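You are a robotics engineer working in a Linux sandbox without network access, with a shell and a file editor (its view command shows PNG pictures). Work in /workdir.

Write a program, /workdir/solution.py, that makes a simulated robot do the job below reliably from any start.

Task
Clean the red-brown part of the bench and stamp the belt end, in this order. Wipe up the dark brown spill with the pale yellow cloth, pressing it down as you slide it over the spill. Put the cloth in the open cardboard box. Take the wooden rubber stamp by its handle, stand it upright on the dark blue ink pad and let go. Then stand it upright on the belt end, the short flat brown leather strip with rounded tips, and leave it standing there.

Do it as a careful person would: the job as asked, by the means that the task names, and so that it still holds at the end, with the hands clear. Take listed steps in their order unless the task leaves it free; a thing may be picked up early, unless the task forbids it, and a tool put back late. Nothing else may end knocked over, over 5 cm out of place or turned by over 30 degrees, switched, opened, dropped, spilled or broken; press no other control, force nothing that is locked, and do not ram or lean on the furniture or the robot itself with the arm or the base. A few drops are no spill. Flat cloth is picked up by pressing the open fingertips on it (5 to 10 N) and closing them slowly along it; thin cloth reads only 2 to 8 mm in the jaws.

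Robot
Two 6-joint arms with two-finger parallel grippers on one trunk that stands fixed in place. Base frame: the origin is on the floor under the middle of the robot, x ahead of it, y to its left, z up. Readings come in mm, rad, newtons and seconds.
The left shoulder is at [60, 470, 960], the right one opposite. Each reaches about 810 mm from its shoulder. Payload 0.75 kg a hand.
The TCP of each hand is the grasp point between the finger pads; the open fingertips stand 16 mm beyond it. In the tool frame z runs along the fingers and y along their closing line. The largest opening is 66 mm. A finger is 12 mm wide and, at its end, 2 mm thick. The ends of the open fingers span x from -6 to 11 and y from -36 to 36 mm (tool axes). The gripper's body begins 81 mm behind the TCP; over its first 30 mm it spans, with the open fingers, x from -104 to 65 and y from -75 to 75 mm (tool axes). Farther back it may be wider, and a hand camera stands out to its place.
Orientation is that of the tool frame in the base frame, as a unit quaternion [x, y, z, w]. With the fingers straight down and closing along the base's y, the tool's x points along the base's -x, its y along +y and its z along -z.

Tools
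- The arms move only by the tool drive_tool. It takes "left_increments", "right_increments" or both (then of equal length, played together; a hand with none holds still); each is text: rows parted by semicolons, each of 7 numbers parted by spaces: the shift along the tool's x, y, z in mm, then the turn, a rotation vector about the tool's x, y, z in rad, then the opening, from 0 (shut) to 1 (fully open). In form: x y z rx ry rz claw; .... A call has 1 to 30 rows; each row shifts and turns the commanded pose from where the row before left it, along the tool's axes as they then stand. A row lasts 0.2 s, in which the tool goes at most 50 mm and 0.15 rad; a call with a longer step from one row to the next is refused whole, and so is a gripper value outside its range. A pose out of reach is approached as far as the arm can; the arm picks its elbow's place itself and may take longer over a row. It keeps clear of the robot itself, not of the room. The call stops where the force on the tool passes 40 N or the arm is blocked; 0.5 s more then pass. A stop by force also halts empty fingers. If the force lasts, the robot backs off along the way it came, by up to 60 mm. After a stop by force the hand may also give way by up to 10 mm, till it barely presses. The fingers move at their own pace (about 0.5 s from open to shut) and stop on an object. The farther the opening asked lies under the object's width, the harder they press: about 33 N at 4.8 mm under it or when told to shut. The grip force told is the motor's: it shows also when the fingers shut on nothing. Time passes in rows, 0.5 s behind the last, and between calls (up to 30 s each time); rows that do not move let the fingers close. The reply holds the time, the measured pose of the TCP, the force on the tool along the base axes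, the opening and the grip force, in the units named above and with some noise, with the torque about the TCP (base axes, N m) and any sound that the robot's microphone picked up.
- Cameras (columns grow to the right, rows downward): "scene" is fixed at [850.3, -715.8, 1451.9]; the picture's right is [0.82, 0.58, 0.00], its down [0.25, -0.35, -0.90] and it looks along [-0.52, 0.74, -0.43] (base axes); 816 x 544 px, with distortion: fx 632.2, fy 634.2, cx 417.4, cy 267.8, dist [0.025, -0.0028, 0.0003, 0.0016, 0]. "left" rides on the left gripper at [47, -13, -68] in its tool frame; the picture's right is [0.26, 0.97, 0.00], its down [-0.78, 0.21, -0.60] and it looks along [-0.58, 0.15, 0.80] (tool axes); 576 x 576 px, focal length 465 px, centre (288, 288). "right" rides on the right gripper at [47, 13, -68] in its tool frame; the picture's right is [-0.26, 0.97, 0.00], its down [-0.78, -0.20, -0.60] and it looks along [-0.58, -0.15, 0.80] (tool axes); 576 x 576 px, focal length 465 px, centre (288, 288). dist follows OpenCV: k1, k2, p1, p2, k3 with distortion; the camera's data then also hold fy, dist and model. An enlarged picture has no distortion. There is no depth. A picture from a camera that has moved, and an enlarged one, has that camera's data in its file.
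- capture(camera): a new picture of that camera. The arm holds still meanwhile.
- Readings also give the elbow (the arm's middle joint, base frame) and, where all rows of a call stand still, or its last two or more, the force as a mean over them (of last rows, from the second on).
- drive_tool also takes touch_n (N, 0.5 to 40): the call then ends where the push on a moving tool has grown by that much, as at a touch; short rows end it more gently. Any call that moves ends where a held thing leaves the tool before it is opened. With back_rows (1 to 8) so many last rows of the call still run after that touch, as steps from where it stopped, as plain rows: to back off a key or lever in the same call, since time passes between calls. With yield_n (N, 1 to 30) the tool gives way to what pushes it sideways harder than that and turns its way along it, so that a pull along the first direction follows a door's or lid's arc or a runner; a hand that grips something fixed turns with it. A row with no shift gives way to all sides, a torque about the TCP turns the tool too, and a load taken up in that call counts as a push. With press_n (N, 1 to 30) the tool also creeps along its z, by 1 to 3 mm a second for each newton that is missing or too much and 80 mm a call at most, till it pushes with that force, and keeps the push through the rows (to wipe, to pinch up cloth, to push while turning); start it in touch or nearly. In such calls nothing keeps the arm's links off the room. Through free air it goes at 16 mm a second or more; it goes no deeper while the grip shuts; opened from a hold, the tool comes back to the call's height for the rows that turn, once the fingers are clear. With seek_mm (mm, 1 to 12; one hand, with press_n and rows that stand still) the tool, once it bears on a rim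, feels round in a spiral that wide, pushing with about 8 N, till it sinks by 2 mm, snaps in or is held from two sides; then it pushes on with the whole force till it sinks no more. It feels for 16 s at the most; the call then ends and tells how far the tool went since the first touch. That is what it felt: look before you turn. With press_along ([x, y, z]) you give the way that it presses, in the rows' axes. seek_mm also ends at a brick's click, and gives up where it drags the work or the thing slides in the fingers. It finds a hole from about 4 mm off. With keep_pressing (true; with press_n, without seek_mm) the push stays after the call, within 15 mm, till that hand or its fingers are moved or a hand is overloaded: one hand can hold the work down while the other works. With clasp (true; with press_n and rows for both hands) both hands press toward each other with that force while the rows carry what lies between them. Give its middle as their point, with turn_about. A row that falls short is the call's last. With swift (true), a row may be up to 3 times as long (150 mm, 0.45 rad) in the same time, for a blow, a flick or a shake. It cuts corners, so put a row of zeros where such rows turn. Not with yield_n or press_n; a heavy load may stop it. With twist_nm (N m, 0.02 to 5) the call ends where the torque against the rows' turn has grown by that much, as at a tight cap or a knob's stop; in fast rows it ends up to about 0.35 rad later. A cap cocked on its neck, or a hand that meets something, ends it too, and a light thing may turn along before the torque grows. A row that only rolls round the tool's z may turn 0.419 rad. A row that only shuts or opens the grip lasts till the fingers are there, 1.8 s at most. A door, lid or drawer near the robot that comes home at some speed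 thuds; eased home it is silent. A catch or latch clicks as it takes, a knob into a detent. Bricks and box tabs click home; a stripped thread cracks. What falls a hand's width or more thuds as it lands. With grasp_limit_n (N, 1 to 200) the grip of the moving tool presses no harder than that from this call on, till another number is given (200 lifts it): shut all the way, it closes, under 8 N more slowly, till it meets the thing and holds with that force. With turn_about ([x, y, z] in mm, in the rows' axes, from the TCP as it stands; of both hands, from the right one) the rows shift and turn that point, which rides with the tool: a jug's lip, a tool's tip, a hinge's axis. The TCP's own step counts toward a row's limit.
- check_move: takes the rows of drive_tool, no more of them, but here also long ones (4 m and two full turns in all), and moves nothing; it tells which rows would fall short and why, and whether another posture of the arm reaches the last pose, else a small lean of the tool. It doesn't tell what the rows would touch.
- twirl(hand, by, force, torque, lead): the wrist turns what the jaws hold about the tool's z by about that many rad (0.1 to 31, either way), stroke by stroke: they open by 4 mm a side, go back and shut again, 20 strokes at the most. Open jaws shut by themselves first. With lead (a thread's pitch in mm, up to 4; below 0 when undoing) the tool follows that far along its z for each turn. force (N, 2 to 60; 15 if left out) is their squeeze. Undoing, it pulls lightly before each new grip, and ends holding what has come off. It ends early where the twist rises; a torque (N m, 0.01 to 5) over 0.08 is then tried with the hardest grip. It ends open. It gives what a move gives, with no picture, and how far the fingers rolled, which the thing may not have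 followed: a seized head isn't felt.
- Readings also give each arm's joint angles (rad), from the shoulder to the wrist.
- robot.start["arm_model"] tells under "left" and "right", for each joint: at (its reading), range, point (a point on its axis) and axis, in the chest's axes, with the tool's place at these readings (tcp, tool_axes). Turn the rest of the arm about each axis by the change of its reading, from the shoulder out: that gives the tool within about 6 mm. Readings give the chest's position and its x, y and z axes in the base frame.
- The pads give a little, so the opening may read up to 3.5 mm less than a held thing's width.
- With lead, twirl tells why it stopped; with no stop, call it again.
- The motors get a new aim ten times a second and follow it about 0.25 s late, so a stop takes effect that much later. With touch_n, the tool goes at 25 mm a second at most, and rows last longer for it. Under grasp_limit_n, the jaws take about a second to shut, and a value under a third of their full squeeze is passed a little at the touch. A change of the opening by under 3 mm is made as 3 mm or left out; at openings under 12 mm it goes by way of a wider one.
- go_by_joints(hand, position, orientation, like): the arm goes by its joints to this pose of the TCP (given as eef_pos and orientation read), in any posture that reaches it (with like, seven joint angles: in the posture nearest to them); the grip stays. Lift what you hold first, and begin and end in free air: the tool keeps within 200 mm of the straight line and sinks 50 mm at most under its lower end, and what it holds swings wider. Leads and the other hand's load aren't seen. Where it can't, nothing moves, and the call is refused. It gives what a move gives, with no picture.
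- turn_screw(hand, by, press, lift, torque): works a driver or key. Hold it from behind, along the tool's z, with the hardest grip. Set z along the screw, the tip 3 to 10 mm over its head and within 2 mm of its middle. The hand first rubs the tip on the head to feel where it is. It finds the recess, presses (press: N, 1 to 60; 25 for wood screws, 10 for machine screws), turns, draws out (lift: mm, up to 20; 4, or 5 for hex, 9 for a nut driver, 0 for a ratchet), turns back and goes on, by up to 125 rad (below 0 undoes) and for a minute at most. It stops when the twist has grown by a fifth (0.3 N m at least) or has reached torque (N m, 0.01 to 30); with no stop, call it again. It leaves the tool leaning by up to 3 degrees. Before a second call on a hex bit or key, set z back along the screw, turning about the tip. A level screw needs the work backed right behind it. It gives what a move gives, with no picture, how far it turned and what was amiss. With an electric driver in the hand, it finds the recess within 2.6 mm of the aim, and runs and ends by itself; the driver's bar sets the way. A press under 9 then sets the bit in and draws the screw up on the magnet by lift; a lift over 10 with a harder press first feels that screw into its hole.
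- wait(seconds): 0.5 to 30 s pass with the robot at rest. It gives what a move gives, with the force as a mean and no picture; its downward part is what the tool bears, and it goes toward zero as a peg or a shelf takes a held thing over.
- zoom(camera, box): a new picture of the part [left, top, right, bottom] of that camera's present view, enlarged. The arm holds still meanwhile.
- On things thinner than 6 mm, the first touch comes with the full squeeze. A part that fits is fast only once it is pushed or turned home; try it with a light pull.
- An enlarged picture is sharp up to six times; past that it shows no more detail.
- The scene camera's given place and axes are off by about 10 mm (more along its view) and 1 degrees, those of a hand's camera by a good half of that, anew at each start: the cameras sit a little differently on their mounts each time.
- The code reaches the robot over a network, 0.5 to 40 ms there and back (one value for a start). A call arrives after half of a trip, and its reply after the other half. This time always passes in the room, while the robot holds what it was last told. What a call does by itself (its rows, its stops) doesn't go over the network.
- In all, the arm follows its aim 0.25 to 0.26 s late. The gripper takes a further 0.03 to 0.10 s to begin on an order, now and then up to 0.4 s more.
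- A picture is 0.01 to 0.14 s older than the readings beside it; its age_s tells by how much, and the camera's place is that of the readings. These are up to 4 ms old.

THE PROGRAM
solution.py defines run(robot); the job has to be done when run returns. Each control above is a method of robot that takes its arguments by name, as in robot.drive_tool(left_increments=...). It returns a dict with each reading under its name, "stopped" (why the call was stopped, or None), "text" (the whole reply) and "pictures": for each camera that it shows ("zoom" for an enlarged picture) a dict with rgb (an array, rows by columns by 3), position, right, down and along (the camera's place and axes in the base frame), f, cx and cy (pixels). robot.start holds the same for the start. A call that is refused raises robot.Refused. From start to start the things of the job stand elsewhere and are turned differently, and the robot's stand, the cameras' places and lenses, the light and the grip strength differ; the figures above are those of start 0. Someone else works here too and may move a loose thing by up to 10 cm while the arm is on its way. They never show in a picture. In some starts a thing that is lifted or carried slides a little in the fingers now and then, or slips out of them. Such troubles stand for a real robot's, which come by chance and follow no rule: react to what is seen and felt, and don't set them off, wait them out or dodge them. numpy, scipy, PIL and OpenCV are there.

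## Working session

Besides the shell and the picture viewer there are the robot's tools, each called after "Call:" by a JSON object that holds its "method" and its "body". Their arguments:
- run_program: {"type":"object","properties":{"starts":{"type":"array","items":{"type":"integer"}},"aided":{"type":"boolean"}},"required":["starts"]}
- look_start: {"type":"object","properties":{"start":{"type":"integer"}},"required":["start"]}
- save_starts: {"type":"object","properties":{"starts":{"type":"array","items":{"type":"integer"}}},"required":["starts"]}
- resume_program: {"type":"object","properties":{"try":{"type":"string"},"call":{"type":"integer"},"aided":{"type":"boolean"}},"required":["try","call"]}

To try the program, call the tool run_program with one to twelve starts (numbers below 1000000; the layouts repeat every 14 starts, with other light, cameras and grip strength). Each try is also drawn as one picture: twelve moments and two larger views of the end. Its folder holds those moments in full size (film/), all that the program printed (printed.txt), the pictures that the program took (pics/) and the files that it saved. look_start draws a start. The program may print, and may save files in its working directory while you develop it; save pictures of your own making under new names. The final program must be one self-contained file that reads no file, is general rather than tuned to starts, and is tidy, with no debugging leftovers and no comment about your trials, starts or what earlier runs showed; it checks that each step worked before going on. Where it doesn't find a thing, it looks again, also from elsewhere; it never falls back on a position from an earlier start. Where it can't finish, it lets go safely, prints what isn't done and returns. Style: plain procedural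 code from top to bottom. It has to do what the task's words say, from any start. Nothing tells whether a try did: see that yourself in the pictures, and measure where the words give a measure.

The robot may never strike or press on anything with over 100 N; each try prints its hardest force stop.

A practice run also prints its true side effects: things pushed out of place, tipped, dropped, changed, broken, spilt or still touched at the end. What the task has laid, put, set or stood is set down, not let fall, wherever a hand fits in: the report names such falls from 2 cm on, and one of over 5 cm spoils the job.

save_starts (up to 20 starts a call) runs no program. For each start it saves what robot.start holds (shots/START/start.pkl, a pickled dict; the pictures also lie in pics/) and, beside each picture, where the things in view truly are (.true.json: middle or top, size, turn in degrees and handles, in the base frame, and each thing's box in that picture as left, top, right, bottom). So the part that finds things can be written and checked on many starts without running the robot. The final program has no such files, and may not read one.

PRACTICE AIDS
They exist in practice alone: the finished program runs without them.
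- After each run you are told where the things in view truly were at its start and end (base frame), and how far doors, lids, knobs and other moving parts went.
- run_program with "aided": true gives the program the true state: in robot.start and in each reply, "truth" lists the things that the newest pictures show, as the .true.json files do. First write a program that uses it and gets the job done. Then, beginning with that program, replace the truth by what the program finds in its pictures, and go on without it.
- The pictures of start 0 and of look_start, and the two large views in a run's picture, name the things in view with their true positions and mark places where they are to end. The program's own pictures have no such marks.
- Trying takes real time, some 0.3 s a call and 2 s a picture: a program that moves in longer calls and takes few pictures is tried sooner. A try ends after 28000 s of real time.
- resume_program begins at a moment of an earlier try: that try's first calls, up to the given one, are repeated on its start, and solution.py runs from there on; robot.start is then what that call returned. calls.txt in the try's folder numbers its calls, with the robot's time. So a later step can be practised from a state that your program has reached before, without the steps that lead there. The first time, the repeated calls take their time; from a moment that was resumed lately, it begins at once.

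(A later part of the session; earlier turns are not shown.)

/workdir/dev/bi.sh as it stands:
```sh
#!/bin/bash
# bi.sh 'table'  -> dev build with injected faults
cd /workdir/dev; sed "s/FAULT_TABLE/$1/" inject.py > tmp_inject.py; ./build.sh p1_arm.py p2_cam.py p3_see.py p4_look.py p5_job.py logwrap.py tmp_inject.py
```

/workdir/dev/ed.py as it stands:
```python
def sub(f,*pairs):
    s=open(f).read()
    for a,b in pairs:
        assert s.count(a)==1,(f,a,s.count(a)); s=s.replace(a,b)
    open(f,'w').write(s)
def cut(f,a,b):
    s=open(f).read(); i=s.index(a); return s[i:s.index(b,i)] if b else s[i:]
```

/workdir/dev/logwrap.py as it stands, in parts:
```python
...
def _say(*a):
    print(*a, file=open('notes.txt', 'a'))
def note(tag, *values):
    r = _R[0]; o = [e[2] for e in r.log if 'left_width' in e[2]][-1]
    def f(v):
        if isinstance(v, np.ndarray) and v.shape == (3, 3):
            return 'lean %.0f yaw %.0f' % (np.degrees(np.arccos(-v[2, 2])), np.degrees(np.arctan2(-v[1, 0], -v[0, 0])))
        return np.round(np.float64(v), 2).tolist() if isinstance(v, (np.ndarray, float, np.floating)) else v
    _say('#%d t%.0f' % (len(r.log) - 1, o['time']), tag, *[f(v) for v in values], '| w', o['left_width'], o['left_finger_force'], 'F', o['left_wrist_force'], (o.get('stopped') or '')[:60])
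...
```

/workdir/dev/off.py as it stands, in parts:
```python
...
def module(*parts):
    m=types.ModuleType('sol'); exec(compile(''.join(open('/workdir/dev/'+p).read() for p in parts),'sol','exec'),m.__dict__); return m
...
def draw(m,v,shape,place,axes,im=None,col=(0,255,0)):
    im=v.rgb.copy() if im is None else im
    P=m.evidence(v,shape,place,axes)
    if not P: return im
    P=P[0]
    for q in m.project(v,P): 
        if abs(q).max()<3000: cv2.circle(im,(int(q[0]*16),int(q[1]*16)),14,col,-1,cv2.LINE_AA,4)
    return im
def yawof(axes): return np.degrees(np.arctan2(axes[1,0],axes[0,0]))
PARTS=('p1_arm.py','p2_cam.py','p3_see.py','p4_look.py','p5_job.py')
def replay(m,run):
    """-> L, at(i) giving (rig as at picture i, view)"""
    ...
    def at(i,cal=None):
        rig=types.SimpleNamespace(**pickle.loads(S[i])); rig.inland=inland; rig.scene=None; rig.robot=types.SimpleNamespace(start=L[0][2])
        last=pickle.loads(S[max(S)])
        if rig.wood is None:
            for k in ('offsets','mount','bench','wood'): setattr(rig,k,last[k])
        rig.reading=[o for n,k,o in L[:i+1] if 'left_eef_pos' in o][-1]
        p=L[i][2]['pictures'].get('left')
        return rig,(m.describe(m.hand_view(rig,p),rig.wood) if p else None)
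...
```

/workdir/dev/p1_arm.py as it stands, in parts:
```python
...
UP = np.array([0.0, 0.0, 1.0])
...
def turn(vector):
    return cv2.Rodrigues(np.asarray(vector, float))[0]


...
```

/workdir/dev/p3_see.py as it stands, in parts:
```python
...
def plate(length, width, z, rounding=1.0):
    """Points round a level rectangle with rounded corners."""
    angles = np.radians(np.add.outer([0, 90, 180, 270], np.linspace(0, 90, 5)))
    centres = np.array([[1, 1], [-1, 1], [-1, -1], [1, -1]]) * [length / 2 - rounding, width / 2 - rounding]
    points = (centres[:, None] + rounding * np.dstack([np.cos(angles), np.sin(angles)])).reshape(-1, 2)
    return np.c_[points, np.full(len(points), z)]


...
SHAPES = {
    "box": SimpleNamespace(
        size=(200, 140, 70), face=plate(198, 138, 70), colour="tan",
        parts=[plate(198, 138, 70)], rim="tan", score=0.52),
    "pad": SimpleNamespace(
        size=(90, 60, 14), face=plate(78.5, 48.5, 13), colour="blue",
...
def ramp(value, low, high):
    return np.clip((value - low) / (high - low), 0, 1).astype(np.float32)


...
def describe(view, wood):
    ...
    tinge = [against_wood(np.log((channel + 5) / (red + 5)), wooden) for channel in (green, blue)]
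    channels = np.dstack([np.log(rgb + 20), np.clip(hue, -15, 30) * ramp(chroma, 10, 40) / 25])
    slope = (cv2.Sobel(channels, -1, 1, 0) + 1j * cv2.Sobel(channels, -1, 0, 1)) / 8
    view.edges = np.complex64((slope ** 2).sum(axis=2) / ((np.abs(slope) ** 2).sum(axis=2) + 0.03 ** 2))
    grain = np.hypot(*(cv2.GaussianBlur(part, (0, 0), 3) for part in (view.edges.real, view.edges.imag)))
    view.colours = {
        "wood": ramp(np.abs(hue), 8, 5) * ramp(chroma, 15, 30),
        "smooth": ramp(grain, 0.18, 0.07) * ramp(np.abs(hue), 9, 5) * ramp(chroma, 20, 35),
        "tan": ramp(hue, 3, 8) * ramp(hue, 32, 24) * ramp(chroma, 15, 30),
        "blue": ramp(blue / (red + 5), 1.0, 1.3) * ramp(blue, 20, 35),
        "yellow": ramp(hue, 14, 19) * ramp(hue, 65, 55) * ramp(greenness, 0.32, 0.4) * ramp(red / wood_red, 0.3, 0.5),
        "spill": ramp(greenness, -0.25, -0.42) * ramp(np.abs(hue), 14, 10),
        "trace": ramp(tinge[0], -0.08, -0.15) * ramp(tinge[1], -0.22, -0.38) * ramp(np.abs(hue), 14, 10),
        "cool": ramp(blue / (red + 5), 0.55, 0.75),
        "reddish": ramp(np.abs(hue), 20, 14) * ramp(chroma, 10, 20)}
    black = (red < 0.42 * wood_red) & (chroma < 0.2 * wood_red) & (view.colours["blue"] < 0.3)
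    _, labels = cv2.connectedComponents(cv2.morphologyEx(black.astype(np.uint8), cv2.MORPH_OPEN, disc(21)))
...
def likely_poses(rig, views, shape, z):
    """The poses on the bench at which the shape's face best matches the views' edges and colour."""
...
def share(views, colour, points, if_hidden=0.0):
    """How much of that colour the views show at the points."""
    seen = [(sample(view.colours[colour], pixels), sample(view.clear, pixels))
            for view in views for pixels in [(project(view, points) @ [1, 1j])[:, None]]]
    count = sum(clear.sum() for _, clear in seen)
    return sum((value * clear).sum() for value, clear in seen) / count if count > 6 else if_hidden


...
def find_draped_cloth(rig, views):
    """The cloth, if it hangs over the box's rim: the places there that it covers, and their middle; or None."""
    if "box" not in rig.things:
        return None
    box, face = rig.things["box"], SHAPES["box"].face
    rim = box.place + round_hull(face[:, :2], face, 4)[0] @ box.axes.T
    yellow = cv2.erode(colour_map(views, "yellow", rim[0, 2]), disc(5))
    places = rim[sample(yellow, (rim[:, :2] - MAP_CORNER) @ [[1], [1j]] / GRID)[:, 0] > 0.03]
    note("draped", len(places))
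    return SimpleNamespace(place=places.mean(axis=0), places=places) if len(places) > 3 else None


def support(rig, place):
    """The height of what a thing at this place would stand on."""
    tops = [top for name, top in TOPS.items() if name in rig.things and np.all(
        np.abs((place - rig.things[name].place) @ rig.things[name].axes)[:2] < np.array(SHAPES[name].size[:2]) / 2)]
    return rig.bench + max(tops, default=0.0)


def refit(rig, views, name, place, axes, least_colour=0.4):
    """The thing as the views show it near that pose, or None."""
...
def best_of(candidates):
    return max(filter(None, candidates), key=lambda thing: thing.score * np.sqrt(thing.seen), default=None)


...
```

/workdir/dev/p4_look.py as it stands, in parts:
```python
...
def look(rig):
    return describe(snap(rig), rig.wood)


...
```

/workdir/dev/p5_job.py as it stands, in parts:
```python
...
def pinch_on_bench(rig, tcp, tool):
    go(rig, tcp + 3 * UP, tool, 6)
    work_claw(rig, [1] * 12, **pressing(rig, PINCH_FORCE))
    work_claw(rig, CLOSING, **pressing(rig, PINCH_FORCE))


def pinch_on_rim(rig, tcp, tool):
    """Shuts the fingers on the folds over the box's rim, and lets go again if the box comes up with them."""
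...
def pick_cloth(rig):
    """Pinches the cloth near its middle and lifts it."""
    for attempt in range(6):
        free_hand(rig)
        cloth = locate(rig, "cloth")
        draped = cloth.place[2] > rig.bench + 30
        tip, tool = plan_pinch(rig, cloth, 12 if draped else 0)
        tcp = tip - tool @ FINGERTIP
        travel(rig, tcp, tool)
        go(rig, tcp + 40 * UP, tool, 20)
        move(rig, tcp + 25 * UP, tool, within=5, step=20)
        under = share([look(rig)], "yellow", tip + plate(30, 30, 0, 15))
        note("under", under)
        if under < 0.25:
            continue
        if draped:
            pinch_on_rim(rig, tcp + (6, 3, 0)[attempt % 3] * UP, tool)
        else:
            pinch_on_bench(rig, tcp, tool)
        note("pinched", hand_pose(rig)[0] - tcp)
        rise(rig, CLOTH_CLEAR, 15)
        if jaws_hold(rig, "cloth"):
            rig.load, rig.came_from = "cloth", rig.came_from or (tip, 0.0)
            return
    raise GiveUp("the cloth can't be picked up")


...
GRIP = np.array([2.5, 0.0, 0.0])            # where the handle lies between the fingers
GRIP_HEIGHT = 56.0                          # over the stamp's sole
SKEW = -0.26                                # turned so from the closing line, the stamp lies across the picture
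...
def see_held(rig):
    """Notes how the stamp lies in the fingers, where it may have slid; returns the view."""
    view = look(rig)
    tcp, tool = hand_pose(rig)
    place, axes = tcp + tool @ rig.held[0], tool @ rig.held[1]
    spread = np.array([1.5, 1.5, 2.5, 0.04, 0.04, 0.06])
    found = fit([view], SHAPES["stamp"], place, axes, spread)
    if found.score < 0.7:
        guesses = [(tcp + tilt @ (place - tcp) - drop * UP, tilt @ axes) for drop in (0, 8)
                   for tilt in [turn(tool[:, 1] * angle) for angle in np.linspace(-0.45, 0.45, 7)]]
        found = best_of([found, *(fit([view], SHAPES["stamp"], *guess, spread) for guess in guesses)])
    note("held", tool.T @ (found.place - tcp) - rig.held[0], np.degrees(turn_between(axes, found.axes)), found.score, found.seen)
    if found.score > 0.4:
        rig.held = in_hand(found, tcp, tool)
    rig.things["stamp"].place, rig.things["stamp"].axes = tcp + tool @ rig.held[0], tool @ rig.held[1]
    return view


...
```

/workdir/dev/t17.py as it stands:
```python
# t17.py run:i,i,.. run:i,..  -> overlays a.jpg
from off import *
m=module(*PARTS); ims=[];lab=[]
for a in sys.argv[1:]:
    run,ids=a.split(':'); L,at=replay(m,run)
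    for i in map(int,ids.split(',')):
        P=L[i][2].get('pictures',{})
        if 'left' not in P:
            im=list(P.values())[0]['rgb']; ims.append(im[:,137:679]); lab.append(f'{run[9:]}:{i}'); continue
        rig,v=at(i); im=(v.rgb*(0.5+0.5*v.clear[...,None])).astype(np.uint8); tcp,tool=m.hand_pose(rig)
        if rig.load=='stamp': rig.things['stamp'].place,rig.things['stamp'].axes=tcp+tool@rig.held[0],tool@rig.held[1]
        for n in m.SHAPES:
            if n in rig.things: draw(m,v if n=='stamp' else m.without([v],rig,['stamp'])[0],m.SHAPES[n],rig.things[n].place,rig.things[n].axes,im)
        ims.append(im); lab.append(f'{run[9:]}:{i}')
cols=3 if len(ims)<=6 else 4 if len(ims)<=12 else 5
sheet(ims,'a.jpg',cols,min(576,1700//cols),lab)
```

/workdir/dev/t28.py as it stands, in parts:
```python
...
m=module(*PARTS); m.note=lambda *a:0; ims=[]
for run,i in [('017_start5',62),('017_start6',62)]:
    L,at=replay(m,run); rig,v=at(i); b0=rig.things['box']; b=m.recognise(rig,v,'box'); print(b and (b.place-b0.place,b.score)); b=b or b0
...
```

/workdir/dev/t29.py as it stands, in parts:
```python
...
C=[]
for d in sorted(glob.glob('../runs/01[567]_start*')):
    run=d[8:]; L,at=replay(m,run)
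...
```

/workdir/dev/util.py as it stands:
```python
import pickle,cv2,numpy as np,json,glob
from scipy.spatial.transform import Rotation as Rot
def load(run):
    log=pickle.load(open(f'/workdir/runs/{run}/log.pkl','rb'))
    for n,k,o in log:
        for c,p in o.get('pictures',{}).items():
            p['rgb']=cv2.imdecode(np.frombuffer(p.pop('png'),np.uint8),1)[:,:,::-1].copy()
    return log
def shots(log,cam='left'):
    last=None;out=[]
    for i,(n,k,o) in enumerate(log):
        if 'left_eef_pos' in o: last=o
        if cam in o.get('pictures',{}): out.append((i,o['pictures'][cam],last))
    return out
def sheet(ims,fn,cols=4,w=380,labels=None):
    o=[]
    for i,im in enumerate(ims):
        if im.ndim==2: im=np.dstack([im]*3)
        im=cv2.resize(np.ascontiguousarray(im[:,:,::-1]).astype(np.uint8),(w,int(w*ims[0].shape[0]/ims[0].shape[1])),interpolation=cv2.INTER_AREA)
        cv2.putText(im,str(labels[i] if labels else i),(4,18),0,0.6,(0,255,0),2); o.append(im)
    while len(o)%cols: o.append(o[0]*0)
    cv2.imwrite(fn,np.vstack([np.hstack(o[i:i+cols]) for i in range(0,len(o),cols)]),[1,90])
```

```bash
cd /workdir && for s in 2 6 7; do echo == $s; sed -n '/INJECT (.carry/,$p' runs/019_start$s/notes.txt | cut -c1-130 | sed 's/ F \[.*//' | grep -v "locate pad" | head -15; done
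```

```text
== 2
INJECT ('carry>go', 2, 0.9, -1) 5 6
#134 t221 SLIPPED stamp | w 0.0 25.7
#139 t227 locate stamp [50.99, 1.94, 17.22] [0.74, 1.0, 0.91] | w 65.9 0.0
#142 t233 locate stamp [0.76, -0.42, -1.77] [0.63, 1.0, 0.41] | w 65.9 0.1
#145 t236 plan 0.09 32.93 lean 35 yaw 40 1.89 | w 65.9 0.1
#149 t242 stamp at 20 None None None | w 65.9 0.1
#153 t248 locate stamp None None | w 65.9 0.0
#198 t312 locate stamp [0.23, -0.23, 0.64] [0.67, 1.0, 0.44] | w 65.9 0.0
#201 t315 plan 0.35 30.16 lean 20 yaw -146 1.89 | w 65.9 0.1
#205 t323 stamp at 20 [0.17, 1.13, 2.08] 0.59 0.82 | w 65.9 0.0
#208 t325 stamp at 0 [0.25, -1.29, -2.44] 0.67 0.76 | w 65.9 0.1
#210 t328 gripped [54.54, -0.4, 21.19] | w 24.6 32.9
#218 t344 held [2.42, 0.19, -17.5] [-8.46, 18.74, -2.64] 0.27 0.56 | w 24.3 32.7
#219 t346 hover [0.08, 0.03, 16.94] | w 24.3 32.9
#221 t346 held [-8.1, -4.21, 17.8] [4.68, -15.51, 5.24] 0.26 0.69 | w 24.3 33.2
== 6
INJECT ('carry>go', 2, 0.3, -1) 1 4
#107 t187 SLIPPED stamp | w 0.0 26.3
#112 t193 locate stamp [42.43, -6.3, 14.81] [0.83, 1.0, 0.96] | w 66.0 0.0
#115 t198 locate stamp [-0.28, -0.04, 0.37] [0.83, 1.0, 0.91] | w 66.0 0.1
#118 t201 plan 0.09 30.38 lean 35 yaw 21 2.13 | w 66.0 0.2
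#122 t207 stamp at 20 [-0.14, -0.03, 0.57] 0.82 1.0 | w 66.0 0.2
#125 t209 stamp at 0 [0.41, -0.04, -0.05] 0.76 1.0 | w 66.0 0.0
#127 t212 gripped [-40.87, 0.4, 34.41] | w 23.9 32.7
#135 t226 held [0.36, 0.55, -0.89] [0.23, -0.05, -0.06] 0.76 0.39 | w 23.9 32.9
#136 t227 hover [0.74, 0.0, 16.59] | w 23.9 33.7
#138 t228 held [1.28, -0.87, 2.14] [-1.66, 1.61, 0.4] 0.84 0.43 | w 23.9 32.7
#139 t229 hover [-0.12, 0.2, 8.17] | w 23.9 33.1
#140 t230 hover [-0.43, 0.06, 3.37] | w 23.9 32.9
#141 t232 set [-0.15, -0.22, 3.24] | w 23.9 33.1
#147 t241 locate stamp [2.74, 0.8, 0.0] [0.86, 1.0, 0.96] | w 66.0 0.0
== 7
INJECT ('carry>go', 2, 0.3, -1) 1 5
#79 t154 SLIPPED stamp | w 0.0 24.2
#84 t159 locate stamp [50.5, -5.83, 15.37] [0.84, 1.0, 0.73] | w 66.0 0.0
#87 t164 locate stamp [0.31, 0.35, -0.14] [0.82, 1.0, 0.72] | w 66.0 0.0
#90 t167 plan 0.13 29.25 lean 35 yaw -11 1.94 | w 66.0 0.0
#94 t172 stamp at 20 [-0.19, -0.39, 0.58] 0.85 0.87 | w 66.0 0.0
#97 t174 stamp at 0 [0.09, 0.12, 0.25] 0.75 1.0 | w 66.0 0.1
#99 t177 gripped [-42.56, -1.23, 33.43] | w 23.6 30.7
#100 STOPPED stopped in row 5 (left hand): the held thing left the tool; the commanded pose is now the measured one [-3.4, 0.6, -3
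#100 t179 SLIPPED stamp | w 0.0 24.0
#105 t185 locate stamp [24.85, -4.94, 16.29] [0.84, 1.0, 0.71] | w 66.0 0.1
#108 t190 locate stamp [0.54, 0.48, -0.57] [0.8, 1.0, 0.68] | w 66.0 0.0
#111 t193 plan 0.09 30.72 lean 35 yaw -13 1.94 | w 66.0 0.0
#115 t198 stamp at 20 [-0.75, -0.63, 0.31] 0.84 0.88 | w 66.0 0.1
#118 t200 stamp at 0 [-0.45, -0.05, -0.17] 0.77 1.0 | w 66.0 0.1
```

```bash
cd /workdir/dev && python t17.py 019_start2:139,142,149,153,198,205,208,218 2>&1 | tail -3
```

```text
(no output)
```

View /workdir/dev/a.jpg

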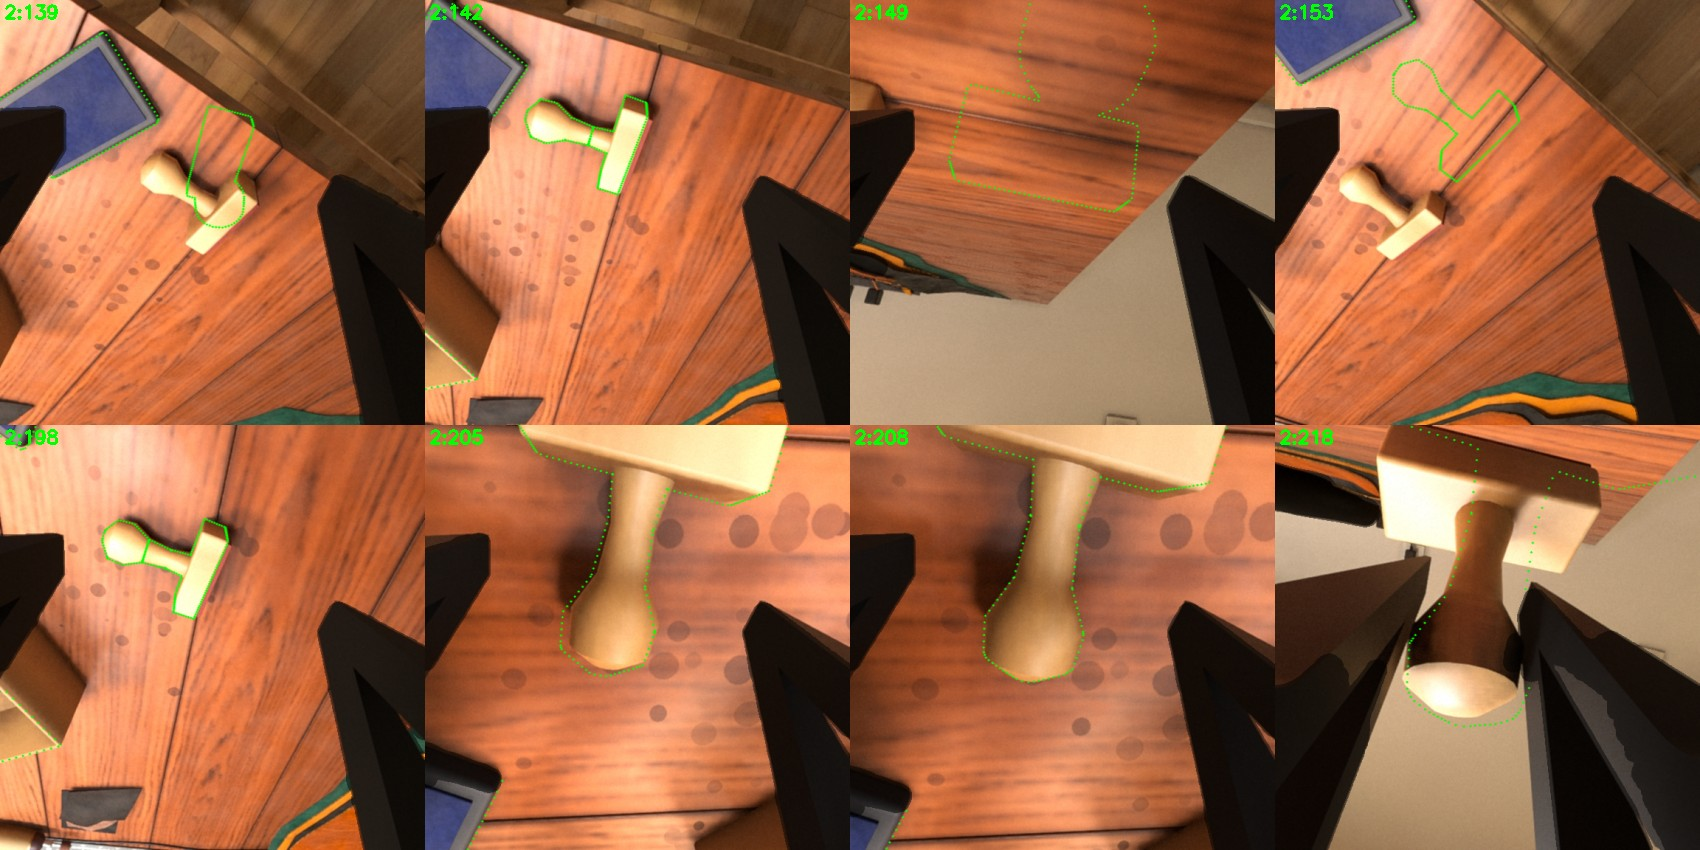

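```bash
cd /workdir/dev && cat > t31.py <<'E'
# margins in the normal runs' notes
import glob,re,ast,sys,numpy as np,collections
D=collections.defaultdict(list)
for d in sorted(sum([glob.glob(f'../runs/{p}_start*') for p in sys.argv[1:]],[])):
    for l in open(d+'/notes.txt'):
        a=l.split('|')[0]; w=a.split(); n=[float(x) for x in re.findall(r'-?\d+\.?\d*(?:e-?\d+)?',' '.join(w[3:]))]; s=d[8:]
        if len(w)<4 or 'None' in a and w[2] in('locate','stamp','after'): 
            if 'None' in a: print(s,a)
            continue
        if w[2]=='locate' and w[3]!='cloth':
            for k,v in zip(('score','seen','colour'),n[3:6]): D[f'locate {w[3]} {k}'].append((v,s))
        if w[2]=='stamp': D['stamp at score'].append((n[4],s)); D['stamp at seen'].append((n[5],s))
        if w[2]=='held': D['held score'].append((n[6],s))
        if w[2]=='target': D['target ratio'].append((n[3],s)); D['target -shift'].append((-round(np.hypot(*n[:2]),1),s))
        if w[2]=='under': D['under'].append((n[0],s))
        if w[2]=='after': D['after score'].append((n[3],s))
        if w[2]=='in': D['in box'].append((n[0],s))
        if w[2]=='set': D['set z'].append((n[2],s)); D['set -z'].append((-n[2],s))
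        if w[2]=='off' and abs(n[1])<20: D['off '+w[3]+' -across'].append((-abs(n[1]),s))
for k,v in D.items(): print(k,len(v),[(a,s.replace('_start',':')) for a,s in sorted(v)[:3]],np.median([a for a,_ in v]))
E
python t31.py 015 016 017
```

```text
017_start0 #110 t187 locate stamp None None 
017_start4 #159 t257 locate stamp None None 
017_start7 #139 t234 after stamp None None None 
under 36 [(0.54, '017:2'), (0.57, '017:7'), (0.63, '017:4')] 0.98
in box 32 [(0.0, '017:3'), (0.01, '017:0'), (0.04, '017:6')] 0.1
locate stamp score 69 [(0.7, '015:47'), (0.79, '015:83'), (0.81, '015:83')] 0.87
locate stamp seen 69 [(1.0, '015:43'), (1.0, '015:43'), (1.0, '015:44')] 1.0
locate stamp colour 69 [(0.67, '016:999331'), (0.82, '017:2'), (0.85, '017:2')] 0.98
locate pad score 33 [(0.82, '015:54'), (0.82, '016:345679'), (0.82, '017:4')] 0.87
locate pad seen 33 [(0.72, '017:7'), (0.9, '017:2'), (1.0, '015:43')] 1.0
locate pad colour 33 [(0.94, '017:7'), (0.98, '016:123456'), (0.99, '015:43')] 1.0
stamp at score 128 [(0.64, '015:47'), (0.65, '017:7'), (0.68, '015:69')] 0.835
stamp at seen 128 [(1.0, '015:43'), (1.0, '015:43'), (1.0, '015:43')] 1.0
held score 116 [(0.32, '017:6'), (0.47, '017:7'), (0.67, '017:3')] 0.9
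target ratio 173 [(0.83, '016:2002'), (0.85, '015:43'), (0.85, '015:69')] 0.99
target -shift 173 [(np.float64(-2.3), '016:70019'), (np.float64(-2.2), '015:83'), (np.float64(-2.2), '016:5011')] -1.2
set z 58 [(0.12, '015:54'), (0.41, '016:999331'), (0.43, '016:4007')] 1.77
set -z 58 [(-11.33, '017:6'), (-4.34, '017:7'), (-2.86, '017:7')] -1.77
after score 57 [(0.75, '016:81234'), (0.75, '017:7'), (0.76, '015:47')] 0.89
off pad -across 30 [(-12.37, '017:7'), (-2.75, '017:3'), (-2.53, '015:69')] -1.04
locate belt score 31 [(0.5, '017:1'), (0.51, '015:43'), (0.51, '017:1')] 0.6
locate belt seen 31 [(1.0, '015:43'), (1.0, '015:44'), (1.0, '015:45')] 1.0
locate belt colour 31 [(0.87, '017:5'), (0.91, '015:83'), (0.91, '017:5')] 0.94
off belt -across 28 [(-3.04, '015:97'), (-1.92, '017:6'), (-1.75, '015:55')] -0.8
```

```bash
cd /workdir/dev && cat > t32.py <<'E'
# survey regression on logged runs: found poses, scores, runner-up
from off import *
import glob
m=module(*PARTS); m.note=lambda *a:0; out={}
for d in sorted(sum([glob.glob(f'../runs/{p}_start*') for p in sys.argv[2:]],[])):
    run=d[8:]; L,at=replay(m,run); ids=[i for i,e in enumerate(L) if 'left' in e[2].get('pictures',{}) and i>0][:8]
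    rig=at(ids[7])[0]; T=rig.things; rig.things={}; V=[at(i)[1] for i in ids[:7]]; o=''
    for name in ['stamp','box','pad','belt']:
        C=[m.refit(rig,V,name,*p,least_colour=-1) for p in m.likely_poses(rig,V,m.SHAPES[name],rig.bench)]
        C=[c for c in C if c]; good=[c for c in C if np.linalg.norm(c.place-T[name].place)<6]; bad=[c for c in C if np.linalg.norm(c.place-T[name].place)>=6 and c.colour>.6]
        g=m.best_of(good); b=m.best_of(bad); rig.things[name]=g
        o+=' %s %.2f/%.2f'%(name,g.score,g.colour)+(' (%.2f %d)'%(b.score*b.seen**.5,np.linalg.norm(b.place-T[name].place)) if b else '').ljust(11)
    print(run.ljust(16),o,flush=True)
E
python t32.py x 015 016 > o1.txt; python - <<'E'
from ed import *
sub('p3_see.py',('''"tan": ramp(hue, 3, 8) * ramp(hue, 32, 24) * ramp(chroma, 15, 30),''','''"tan": ramp(hue, 3, 8) * np.maximum(ramp(hue, 32, 24), ramp(red, 238, 250)) * ramp(chroma, 15, 30),'''))
E
python t32.py x 015 016 > o2.txt; cat o2.txt; diff o1.txt o2.txt | grep '^<'
```

```text
015_start43       stamp 0.87/0.99            box 0.78/0.86            pad 0.91/1.00            belt 0.48/0.95           
015_start44       stamp 0.89/0.99            box 0.74/0.93            pad 0.89/1.00            belt 0.56/0.92           
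015_start45       stamp 0.64/0.96            box 0.79/0.90            pad 0.86/1.00            belt 0.59/0.94           
015_start47       stamp 0.91/1.00            box 0.72/0.84            pad 0.87/1.00            belt 0.60/0.93           
015_start48       stamp 0.89/1.00            box 0.72/0.87            pad 0.92/1.00            belt 0.59/0.94           
015_start54       stamp 0.88/0.98            box 0.76/0.92            pad 0.86/1.00            belt 0.56/0.93           
015_start55       stamp 0.82/0.97            box 0.78/0.90            pad 0.84/1.00            belt 0.56/0.94           
015_start69       stamp 0.81/0.97            box 0.79/0.90            pad 0.84/1.00            belt 0.55/0.94           
015_start83       stamp 0.78/0.95            box 0.79/0.89            pad 0.83/1.00            belt 0.58/0.92           
015_start97       stamp 0.83/0.99            box 0.78/0.91            pad 0.83/1.00            belt 0.57/0.91           
016_start1001     stamp 0.86/1.00            box 0.78/0.94            pad 0.91/1.00            belt 0.60/0.94           
016_start123456   stamp 0.89/1.00            box 0.78/0.89            pad 0.88/1.00            belt 0.59/0.93           
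016_start2002     stamp 0.85/1.00            box 0.76/0.88            pad 0.85/1.00            belt 0.56/0.95           
016_start3004     stamp 0.88/1.00            box 0.73/0.91            pad 0.90/1.00            belt 0.59/0.94           
016_start345679   stamp 0.92/1.00            box 0.75/0.81            pad 0.86/1.00            belt 0.57/0.92           
016_start4007     stamp 0.71/0.99            box 0.79/0.94            pad 0.86/1.00            belt 0.59/0.92           
016_start5011     stamp 0.82/0.97            box 0.79/0.90            pad 0.84/1.00            belt 0.55/0.92           
016_start60013    stamp 0.90/1.00            box 0.77/0.95            pad 0.91/1.00            belt 0.59/0.91           
016_start70019    stamp 0.92/1.00            box 0.76/0.82            pad 0.87/1.00            belt 0.58/0.91           
016_start777777   stamp 0.83/0.99            box 0.79/0.91            pad 0.91/1.00            belt 0.58/0.92           
016_start81234    stamp 0.89/1.00            box 0.71/0.90            pad 0.90/1.00            belt 0.57/0.94           
016_start999331   stamp 0.87/0.99            box 0.77/0.98            pad 0.89/1.00            belt 0.60/0.93           
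< 015_start47       stamp 0.90/1.00            box 0.72/0.82            pad 0.87/1.00            belt 0.60/0.93           
< 015_start54       stamp 0.88/0.98            box 0.78/0.92            pad 0.86/1.00            belt 0.56/0.93           
< 015_start55       stamp 0.80/0.97            box 0.78/0.90            pad 0.84/1.00            belt 0.56/0.94           
< 015_start83       stamp 0.72/0.77            box 0.80/0.88            pad 0.83/1.00            belt 0.58/0.92           
< 015_start97       stamp 0.82/0.99            box 0.78/0.91            pad 0.83/1.00            belt 0.57/0.91           
< 016_start3004     stamp 0.87/0.97            box 0.73/0.91            pad 0.90/1.00            belt 0.59/0.94           
< 016_start4007     stamp 0.74/0.96            box 0.79/0.94            pad 0.86/1.00            belt 0.59/0.92           
< 016_start5011     stamp 0.78/0.92            box 0.79/0.90            pad 0.84/1.00            belt 0.55/0.92           
< 016_start777777   stamp 0.82/0.98            box 0.79/0.91            pad 0.91/1.00            belt 0.58/0.92           
< 016_start999331   stamp 0.83/0.63            box 0.78/0.98            pad 0.89/1.00            belt 0.60/0.93           
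```

```bash
cd /workdir/dev && python - <<'E'
from ed import *
sub('p3_see.py',('len(places) > 3 else','len(places) > 5 else'))
sub('p5_job.py',('np.linspace(-0.45, 0.45, 7)','np.linspace(-1.05, 1.05, 15)'),
(cut('p5_job.py','        under = share(','        note("pinched"'),'''        if draped:
            pinch_on_rim(rig, tcp + (3, 0, 6)[attempt % 3] * UP, tool)
        elif share([look(rig)], "yellow", tip + plate(30, 30, 0, 15)) > 0.3:
            pinch_on_bench(rig, tcp, tool)
'''))
E
cat > t33.py <<'E'
from off import *
m=module(*PARTS); m.note=lambda *a:print(*a); ims=[]
for run,i in [('019_start2',218),('017_start6',88),('019_start6',135)]:
    L,at=replay(m,run); rig,v=at(i); m.look=lambda rig:v; t=time.time(); m.see_held(rig); print(time.time()-t); s=rig.things['stamp']
    ims.append(draw(m,v,m.SHAPES['stamp'],s.place,s.axes))
sheet(ims,'a.jpg',3,500)
E
python t33.py
```

```text
held [-34.78  -2.9   37.39] [ 19.15 -46.43   4.6 ] 0.3496019235344729 0.8263612579945114
0.8082687854766846
held [-0.54  0.03 14.73] [ 0.21  0.26 -3.74] 0.9324147521327957 0.8420036037621258
0.9767396450042725
held [1.82 0.45 1.08] [-1.14  1.86 -0.04] 0.8417482404809331 0.42119682214323384
0.027168989181518555
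```

View /workdir/dev/a.jpg

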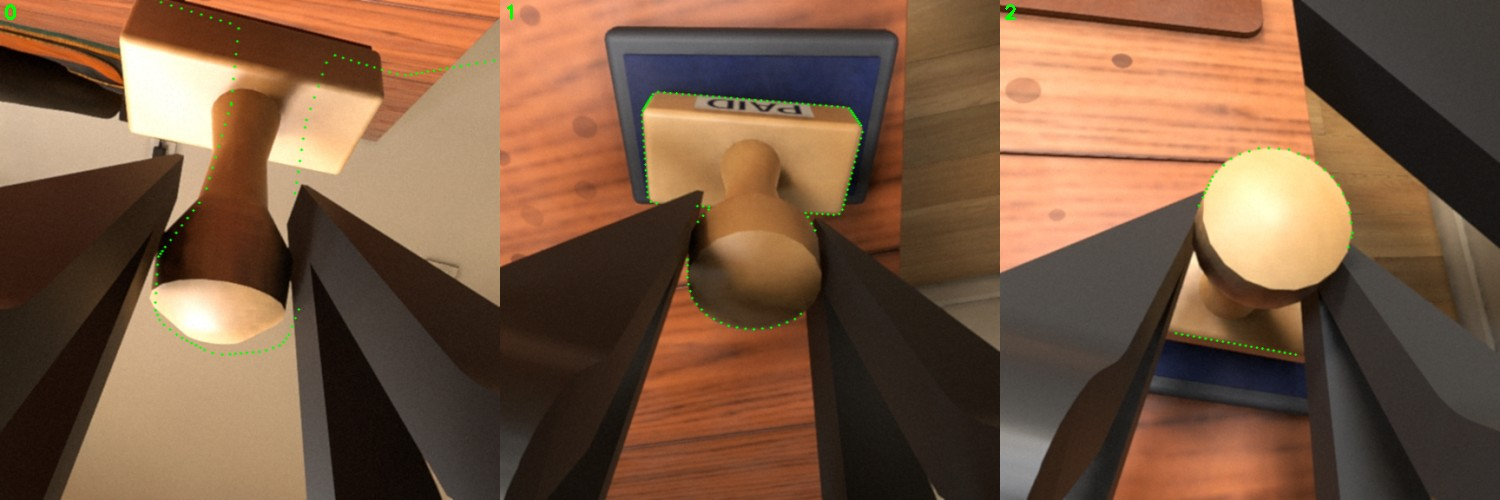

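```bash
cd /workdir/dev && python - <<'E'
from ed import *
sub('p5_job.py',(cut('p5_job.py','        guesses = [','        found = best_of([found'),'''        knob = place + KNOB_HEIGHT * axes[:, 2]
        swung = [turn(tool[:, 1] * angle) @ axes for angle in np.linspace(-1.05, 1.05, 15)]
        guesses = [(knob - (KNOB_HEIGHT + slid) * each[:, 2], each) for each, slid in product(swung, (0, 8))]
'''),('''GRIP_HEIGHT = 56.0                          # over the stamp's sole''','''GRIP_HEIGHT, KNOB_HEIGHT = 56.0, 64.0       # over the stamp's sole'''))
E
python t33.py
```

```text
held [-36.25  -0.55  41.92] [ 17.92 -44.52   6.82] 0.4047330499168449 0.8969255404792751
0.8202869892120361
held [-0.49  0.01 14.79] [ 0.23  0.32 -3.72] 0.9352074949236212 0.8422715979586252
0.9804561138153076
held [1.82 0.45 1.08] [-1.14  1.86 -0.04] 0.8417482404809331 0.42119682214323384
0.026964187622070312
```

```bash
cd /workdir/dev && cat >> inject.py <<'E'
_SH = {}
def _shift(rig, name, d, tag):
    if tag not in _SH and (_KEY[0] >> len(tag)) % 3:
        _SH[tag] = 1; _say('SHIFT', tag, name); t = rig.things[name]; t.place = t.place + d
        if hasattr(t, 'places'): t.places = t.places + d
        return True
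_KEY = [0]
_pp, _lib, _ts, _run3 = plan_pinch, lower_into_box, take_stamp, run
def plan_pinch(rig, cloth, spare):
    _shift(rig, 'cloth', np.array([-45., 75, 0]), 'c'); return _pp(rig, cloth, spare)
def lower_into_box(rig):
    if _shift(rig, 'box', np.array([-60., 60, 0]), 'bo'): rig.scene = {**rig.scene, 'rgb': np.roll(rig.scene['rgb'], (-20, 25), (0, 1))}
    return _lib(rig)
def take_stamp(rig, tool):
    _shift(rig, 'stamp', np.array([-50., 40, 0]), 'sta')
    ok = _ts(rig, tool)
    if ok:
        if support(rig, rig.things['stamp'].place) > rig.bench + 8: _shift(rig, 'belt', np.array([25., -25, 0]), 'belt1')
        else: _shift(rig, 'pad', np.array([30., 25, 0]), 'pad1')
    return ok
def run(robot):
    _SH.clear(); _KEY[0] = int(round(sum(robot.start['left_eef_pos']) * 130 + sum(robot.start['right_eef_pos']) * 770)); _run3(robot)
    print('shifted', list(_SH))
E
./bi.sh '[[("none",1,0.7)],[("carry>go",2,0.6,1),("carry>go",2,0.9,-1),("none",5,0.9,1),("none",5,0.9,-1),("carry>go",2,0.3,-1)]]'
```

```text
1479 ../solution.py
```

Call:
{"method": "run_program", "body": {"starts": [0,3,8,10,11,12]}}

```text
start 0: the program ran to its end; ended at 307 s after 189 calls; force stops 0; side effects: none; picture: runs/020_start0/film.png
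truly, at the start (base frame, mm): polishing cloth middle [736.0, 224.0, 886.0], its own corners [[636.0, 221.0, 886.0], [737.0, 128.0, 886.0], [833.0, 226.0, 888.0], [732.0, 319.0, 886.0]], 100% lying open; offcut box middle [536.0, -48.0, 920.0], turned 6.0 degrees; rubber stamp middle [542.0, 310.0, 924.0], turned 172.0 degrees; ink pad middle [452.0, 128.0, 892.0], turned 24.0 degrees; belt end blank middle [361.0, 78.0, 887.0], turned -45.0 degrees; small leather offcut middle [489.0, -21.0, 890.0], turned 23.0 degrees
truly, at the end (base frame, mm): polishing cloth middle [537.0, -48.0, 905.0], its own corners [[495.0, 7.0, 890.0], [534.0, -67.0, 890.0], [572.0, -27.0, 898.0], [535.0, -25.0, 890.0]], 33% lying open; offcut box middle [536.0, -48.0, 920.0], turned 6.0 degrees; rubber stamp middle [359.0, 78.0, 928.0], turned 135.0 degrees; ink pad middle [452.0, 128.0, 892.0], turned 24.0 degrees; belt end blank middle [361.0, 78.0, 887.0], turned -45.0 degrees
truly, parts that move: rotary tool switch slides from 0 (shut) to 7 (open) mm: 0 at the start, 0 to 0 on the way, 0 at the end
faults [('none', 1, 0.7), ('carry>go', 2, 0.9, -1)]
The job is done.
shifted ['c', 'bo', 'sta']

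start 3: the program ran to its end; ended at 222 s after 135 calls; force stops 0; side effects: none; picture: runs/020_start3/film.png
truly, at the start (base frame, mm): polishing cloth middle [701.0, 259.0, 886.0], its own corners [[600.0, 256.0, 886.0], [702.0, 163.0, 886.0], [798.0, 261.0, 888.0], [697.0, 354.0, 886.0]], 100% lying open; offcut box middle [549.0, -21.0, 920.0], turned 38.0 degrees; rubber stamp middle [576.0, 297.0, 924.0], turned 156.0 degrees; ink pad middle [445.0, 124.0, 892.0], turned -56.0 degrees; belt end blank middle [325.0, 113.0, 887.0], turned -45.0 degrees; small leather offcut middle [495.0, -23.0, 890.0], turned 54.0 degrees
truly, at the end (base frame, mm): polishing cloth middle [540.0, -22.0, 902.0], its own corners [[484.0, 12.0, 890.0], [551.0, -60.0, 897.0], [579.0, -7.0, 895.0], [518.0, 13.0, 890.0]], 39% lying open; offcut box middle [549.0, -21.0, 920.0], turned 38.0 degrees; rubber stamp middle [325.0, 112.0, 928.0], turned 135.0 degrees; ink pad middle [445.0, 124.0, 892.0], turned -56.0 degrees; belt end blank middle [325.0, 113.0, 887.0], turned -45.0 degrees
truly, parts that move: sanding drum turns from 0 (shut) to 360 (open) degrees: 0 at the start, 0 to 0 on the way, 0 at the end; rotary tool switch slides from 0 (shut) to 7 (open) mm: 0 at the start, 0 to 0 on the way, 0 at the end
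faults [('none', 1, 0.7), ('carry>go', 2, 0.6, 1)]
The job is done.
shifted []

start 8: the program ran to its end; ended at 288 s after 201 calls; force stops 0; side effects: none; picture: runs/020_start8/film.png
truly, at the start (base frame, mm): polishing cloth middle [701.0, 259.0, 886.0], its own corners [[600.0, 256.0, 886.0], [702.0, 163.0, 886.0], [798.0, 261.0, 888.0], [697.0, 354.0, 886.0]], 100% lying open; offcut box middle [535.0, -30.0, 920.0], turned -48.0 degrees; rubber stamp middle [511.0, 346.0, 924.0], turned 128.0 degrees; ink pad middle [371.0, 205.0, 892.0], turned -115.0 degrees; belt end blank middle [325.0, 113.0, 887.0], turned -45.0 degrees
truly, at the end (base frame, mm): polishing cloth middle [545.0, -17.0, 906.0], its own corners [[501.0, 52.0, 890.0], [541.0, -53.0, 890.0], [577.0, -8.0, 896.0], [515.0, -6.0, 894.0]], 34% lying open; offcut box middle [535.0, -30.0, 920.0], turned -48.0 degrees; rubber stamp middle [325.0, 115.0, 928.0], turned 135.0 degrees; ink pad middle [371.0, 205.0, 892.0], turned -115.0 degrees; belt end blank middle [325.0, 113.0, 887.0], turned -45.0 degrees
truly, parts that move: sanding drum turns from 0 (shut) to 360 (open) degrees: 0 at the start, 0 to 0 on the way, 0 at the end; rotary tool switch slides from 0 (shut) to 7 (open) mm: 0 at the start, 0 to 0 on the way, 0 at the end
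faults [('none', 1, 0.7), ('none', 5, 0.9, 1)]
The job is done.
shifted ['c', 'bo', 'sta', 'pad1']

start 10: the program ran to its end; ended at 47 s after 25 calls; force stops 0; side effects: none; picture: runs/020_start10/film.png
truly, at the start (base frame, mm): polishing cloth middle [701.0, 259.0, 886.0], its own corners [[600.0, 256.0, 886.0], [702.0, 163.0, 886.0], [798.0, 261.0, 888.0], [697.0, 354.0, 886.0]], 100% lying open; offcut box middle [484.0, -34.0, 920.0], turned 40.0 degrees; rubber stamp middle [605.0, 343.0, 924.0], turned -66.0 degrees; ink pad middle [417.0, 266.0, 892.0], turned 86.0 degrees; belt end blank middle [325.0, 113.0, 887.0], turned -45.0 degrees
truly, at the end (base frame, mm): polishing cloth middle [701.0, 259.0, 886.0], its own corners [[600.0, 256.0, 886.0], [702.0, 163.0, 886.0], [798.0, 261.0, 888.0], [697.0, 354.0, 886.0]], 100% lying open; offcut box middle [484.0, -34.0, 920.0], turned 40.0 degrees; rubber stamp middle [605.0, 343.0, 924.0], turned -66.0 degrees; ink pad middle [417.0, 266.0, 892.0], turned 86.0 degrees; belt end blank middle [325.0, 113.0, 887.0], turned -45.0 degrees
faults [('none', 1, 0.7), ('none', 5, 0.9, -1)]
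Stopped: there is no room for the hand, or the place is out of reach. Not done: wipe up the spill; put the cloth in the box; stand the stamp on the ink pad; stand the stamp on the belt end.
shifted ['c']

start 11: the program ran to its end; ended at 313 s after 202 calls; force stops 0; side effects: none; picture: runs/020_start11/film.png
truly, at the start (base frame, mm): polishing cloth middle [701.0, 259.0, 886.0], its own corners [[600.0, 256.0, 886.0], [702.0, 163.0, 886.0], [798.0, 261.0, 888.0], [697.0, 354.0, 886.0]], 100% lying open; offcut box middle [555.0, -33.0, 920.0], turned -146.0 degrees; rubber stamp middle [538.0, 332.0, 924.0], turned 43.0 degrees; ink pad middle [422.0, 286.0, 892.0], turned 89.0 degrees; belt end blank middle [325.0, 113.0, 887.0], turned -45.0 degrees
truly, at the end (base frame, mm): polishing cloth middle [552.0, -25.0, 905.0], its own corners [[525.0, 31.0, 960.0], [534.0, -47.0, 890.0], [595.0, -69.0, 895.0], [533.0, 10.0, 890.0]], 31% lying open; offcut box middle [555.0, -33.0, 920.0], turned -146.0 degrees; rubber stamp middle [325.0, 115.0, 928.0], turned -44.0 degrees; ink pad middle [422.0, 286.0, 892.0], turned 89.0 degrees; belt end blank middle [325.0, 113.0, 887.0], turned -45.0 degrees
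truly, parts that move: sanding drum turns from 0 (shut) to 360 (open) degrees: 0 at the start, 0 to 0 on the way, 0 at the end; rotary tool switch slides from 0 (shut) to 7 (open) mm: 0 at the start, 0 to 0 on the way, 0 at the end
faults [('none', 1, 0.7), ('carry>go', 2, 0.3, -1)]
The job is done.
shifted ['c', 'pad1']

start 12: the program ran to its end; ended at 348 s after 243 calls; force stops 0; side effects: none; picture: runs/020_start12/film.png
truly, at the start (base frame, mm): polishing cloth middle [736.0, 224.0, 886.0], its own corners [[636.0, 221.0, 886.0], [737.0, 128.0, 886.0], [833.0, 226.0, 888.0], [732.0, 319.0, 886.0]], 100% lying open; offcut box middle [605.0, -55.0, 920.0], turned 55.0 degrees; rubber stamp middle [547.0, 354.0, 924.0], turned -154.0 degrees; ink pad middle [441.0, 130.0, 892.0], turned -35.0 degrees; belt end blank middle [361.0, 78.0, 887.0], turned -45.0 degrees
truly, at the end (base frame, mm): polishing cloth middle [594.0, -60.0, 904.0], its own corners [[570.0, -15.0, 890.0], [633.0, -104.0, 892.0], [629.0, -45.0, 890.0], [606.0, -41.0, 890.0]], 33% lying open; offcut box middle [605.0, -55.0, 920.0], turned 55.0 degrees; rubber stamp middle [361.0, 80.0, 928.0], turned -45.0 degrees; ink pad middle [441.0, 130.0, 892.0], turned -35.0 degrees; belt end blank middle [361.0, 78.0, 887.0], turned -45.0 degrees
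truly, parts that move: sanding drum turns from 0 (shut) to 360 (open) degrees: 0 at the start, 0 to 0 on the way, 0 at the end; rotary tool switch slides from 0 (shut) to 7 (open) mm: 0 at the start, 0 to 0 on the way, 0 at the end
faults [('none', 1, 0.7), ('carry>go', 2, 0.6, 1)]
The job is done.
shifted ['c', 'bo', 'sta', 'pad1', 'belt1']
```

```bash
cd /workdir/dev; cat > t34.py <<'E'
from off import *
import glob
m=module(*PARTS); m.note=lambda *a:0
for d in sorted(glob.glob('../runs/01[567]_start*')+glob.glob('../runs/020_start*')):
    run=d[8:]; L,at=replay(m,run); o=[]
    ids=[i for i,e in enumerate(L) if 'left' in e[2].get('pictures',{}) and i>0]; N=[l.split() for l in open(d+'/notes.txt')]
    for k,w in enumerate(N):
        if len(w)>3 and w[2]=='locate' and w[3]=='cloth' and 'None' not in w[4]:
            nxt=[i for i in ids if i>int(w[0][1:])]
            if not nxt: continue
            rig,v=at(nxt[0])
            if v.place[2]-rig.bench<150: o.append('%.2f'%m.share([v],'yellow',rig.things['cloth'].places))
    print(run,*o,end='; ')
E
python t34.py
```

```text
015_start43 0.98; 015_start44 0.99; 015_start45 0.98; 015_start47 0.99; 015_start48 0.94; 015_start54 0.98; 015_start55 0.98; 015_start69 0.99; 015_start83 0.98; 015_start97 0.99; 016_start1001 0.97; 016_start123456 0.96; 016_start2002 0.99; 016_start3004 0.99; 016_start345679 0.99; 016_start4007 1.00; 016_start5011 0.98; 016_start60013 1.00; 016_start70019 0.99; 016_start777777 0.96; 016_start81234 0.99; 016_start999331 1.00; 017_start0 0.99 0.67; 017_start1 0.96 0.77; 017_start2 0.99 0.74; 017_start3 1.00 0.74; 017_start4 0.98 0.86; 017_start5 0.99; 017_start6 0.96; 017_start7 0.95 0.70; 020_start0 0.43 0.99; 020_start10; 020_start11 0.46 1.00; 020_start12 0.41 0.98; 020_start3 1.00; 020_start8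 0.41 0.99; 
```

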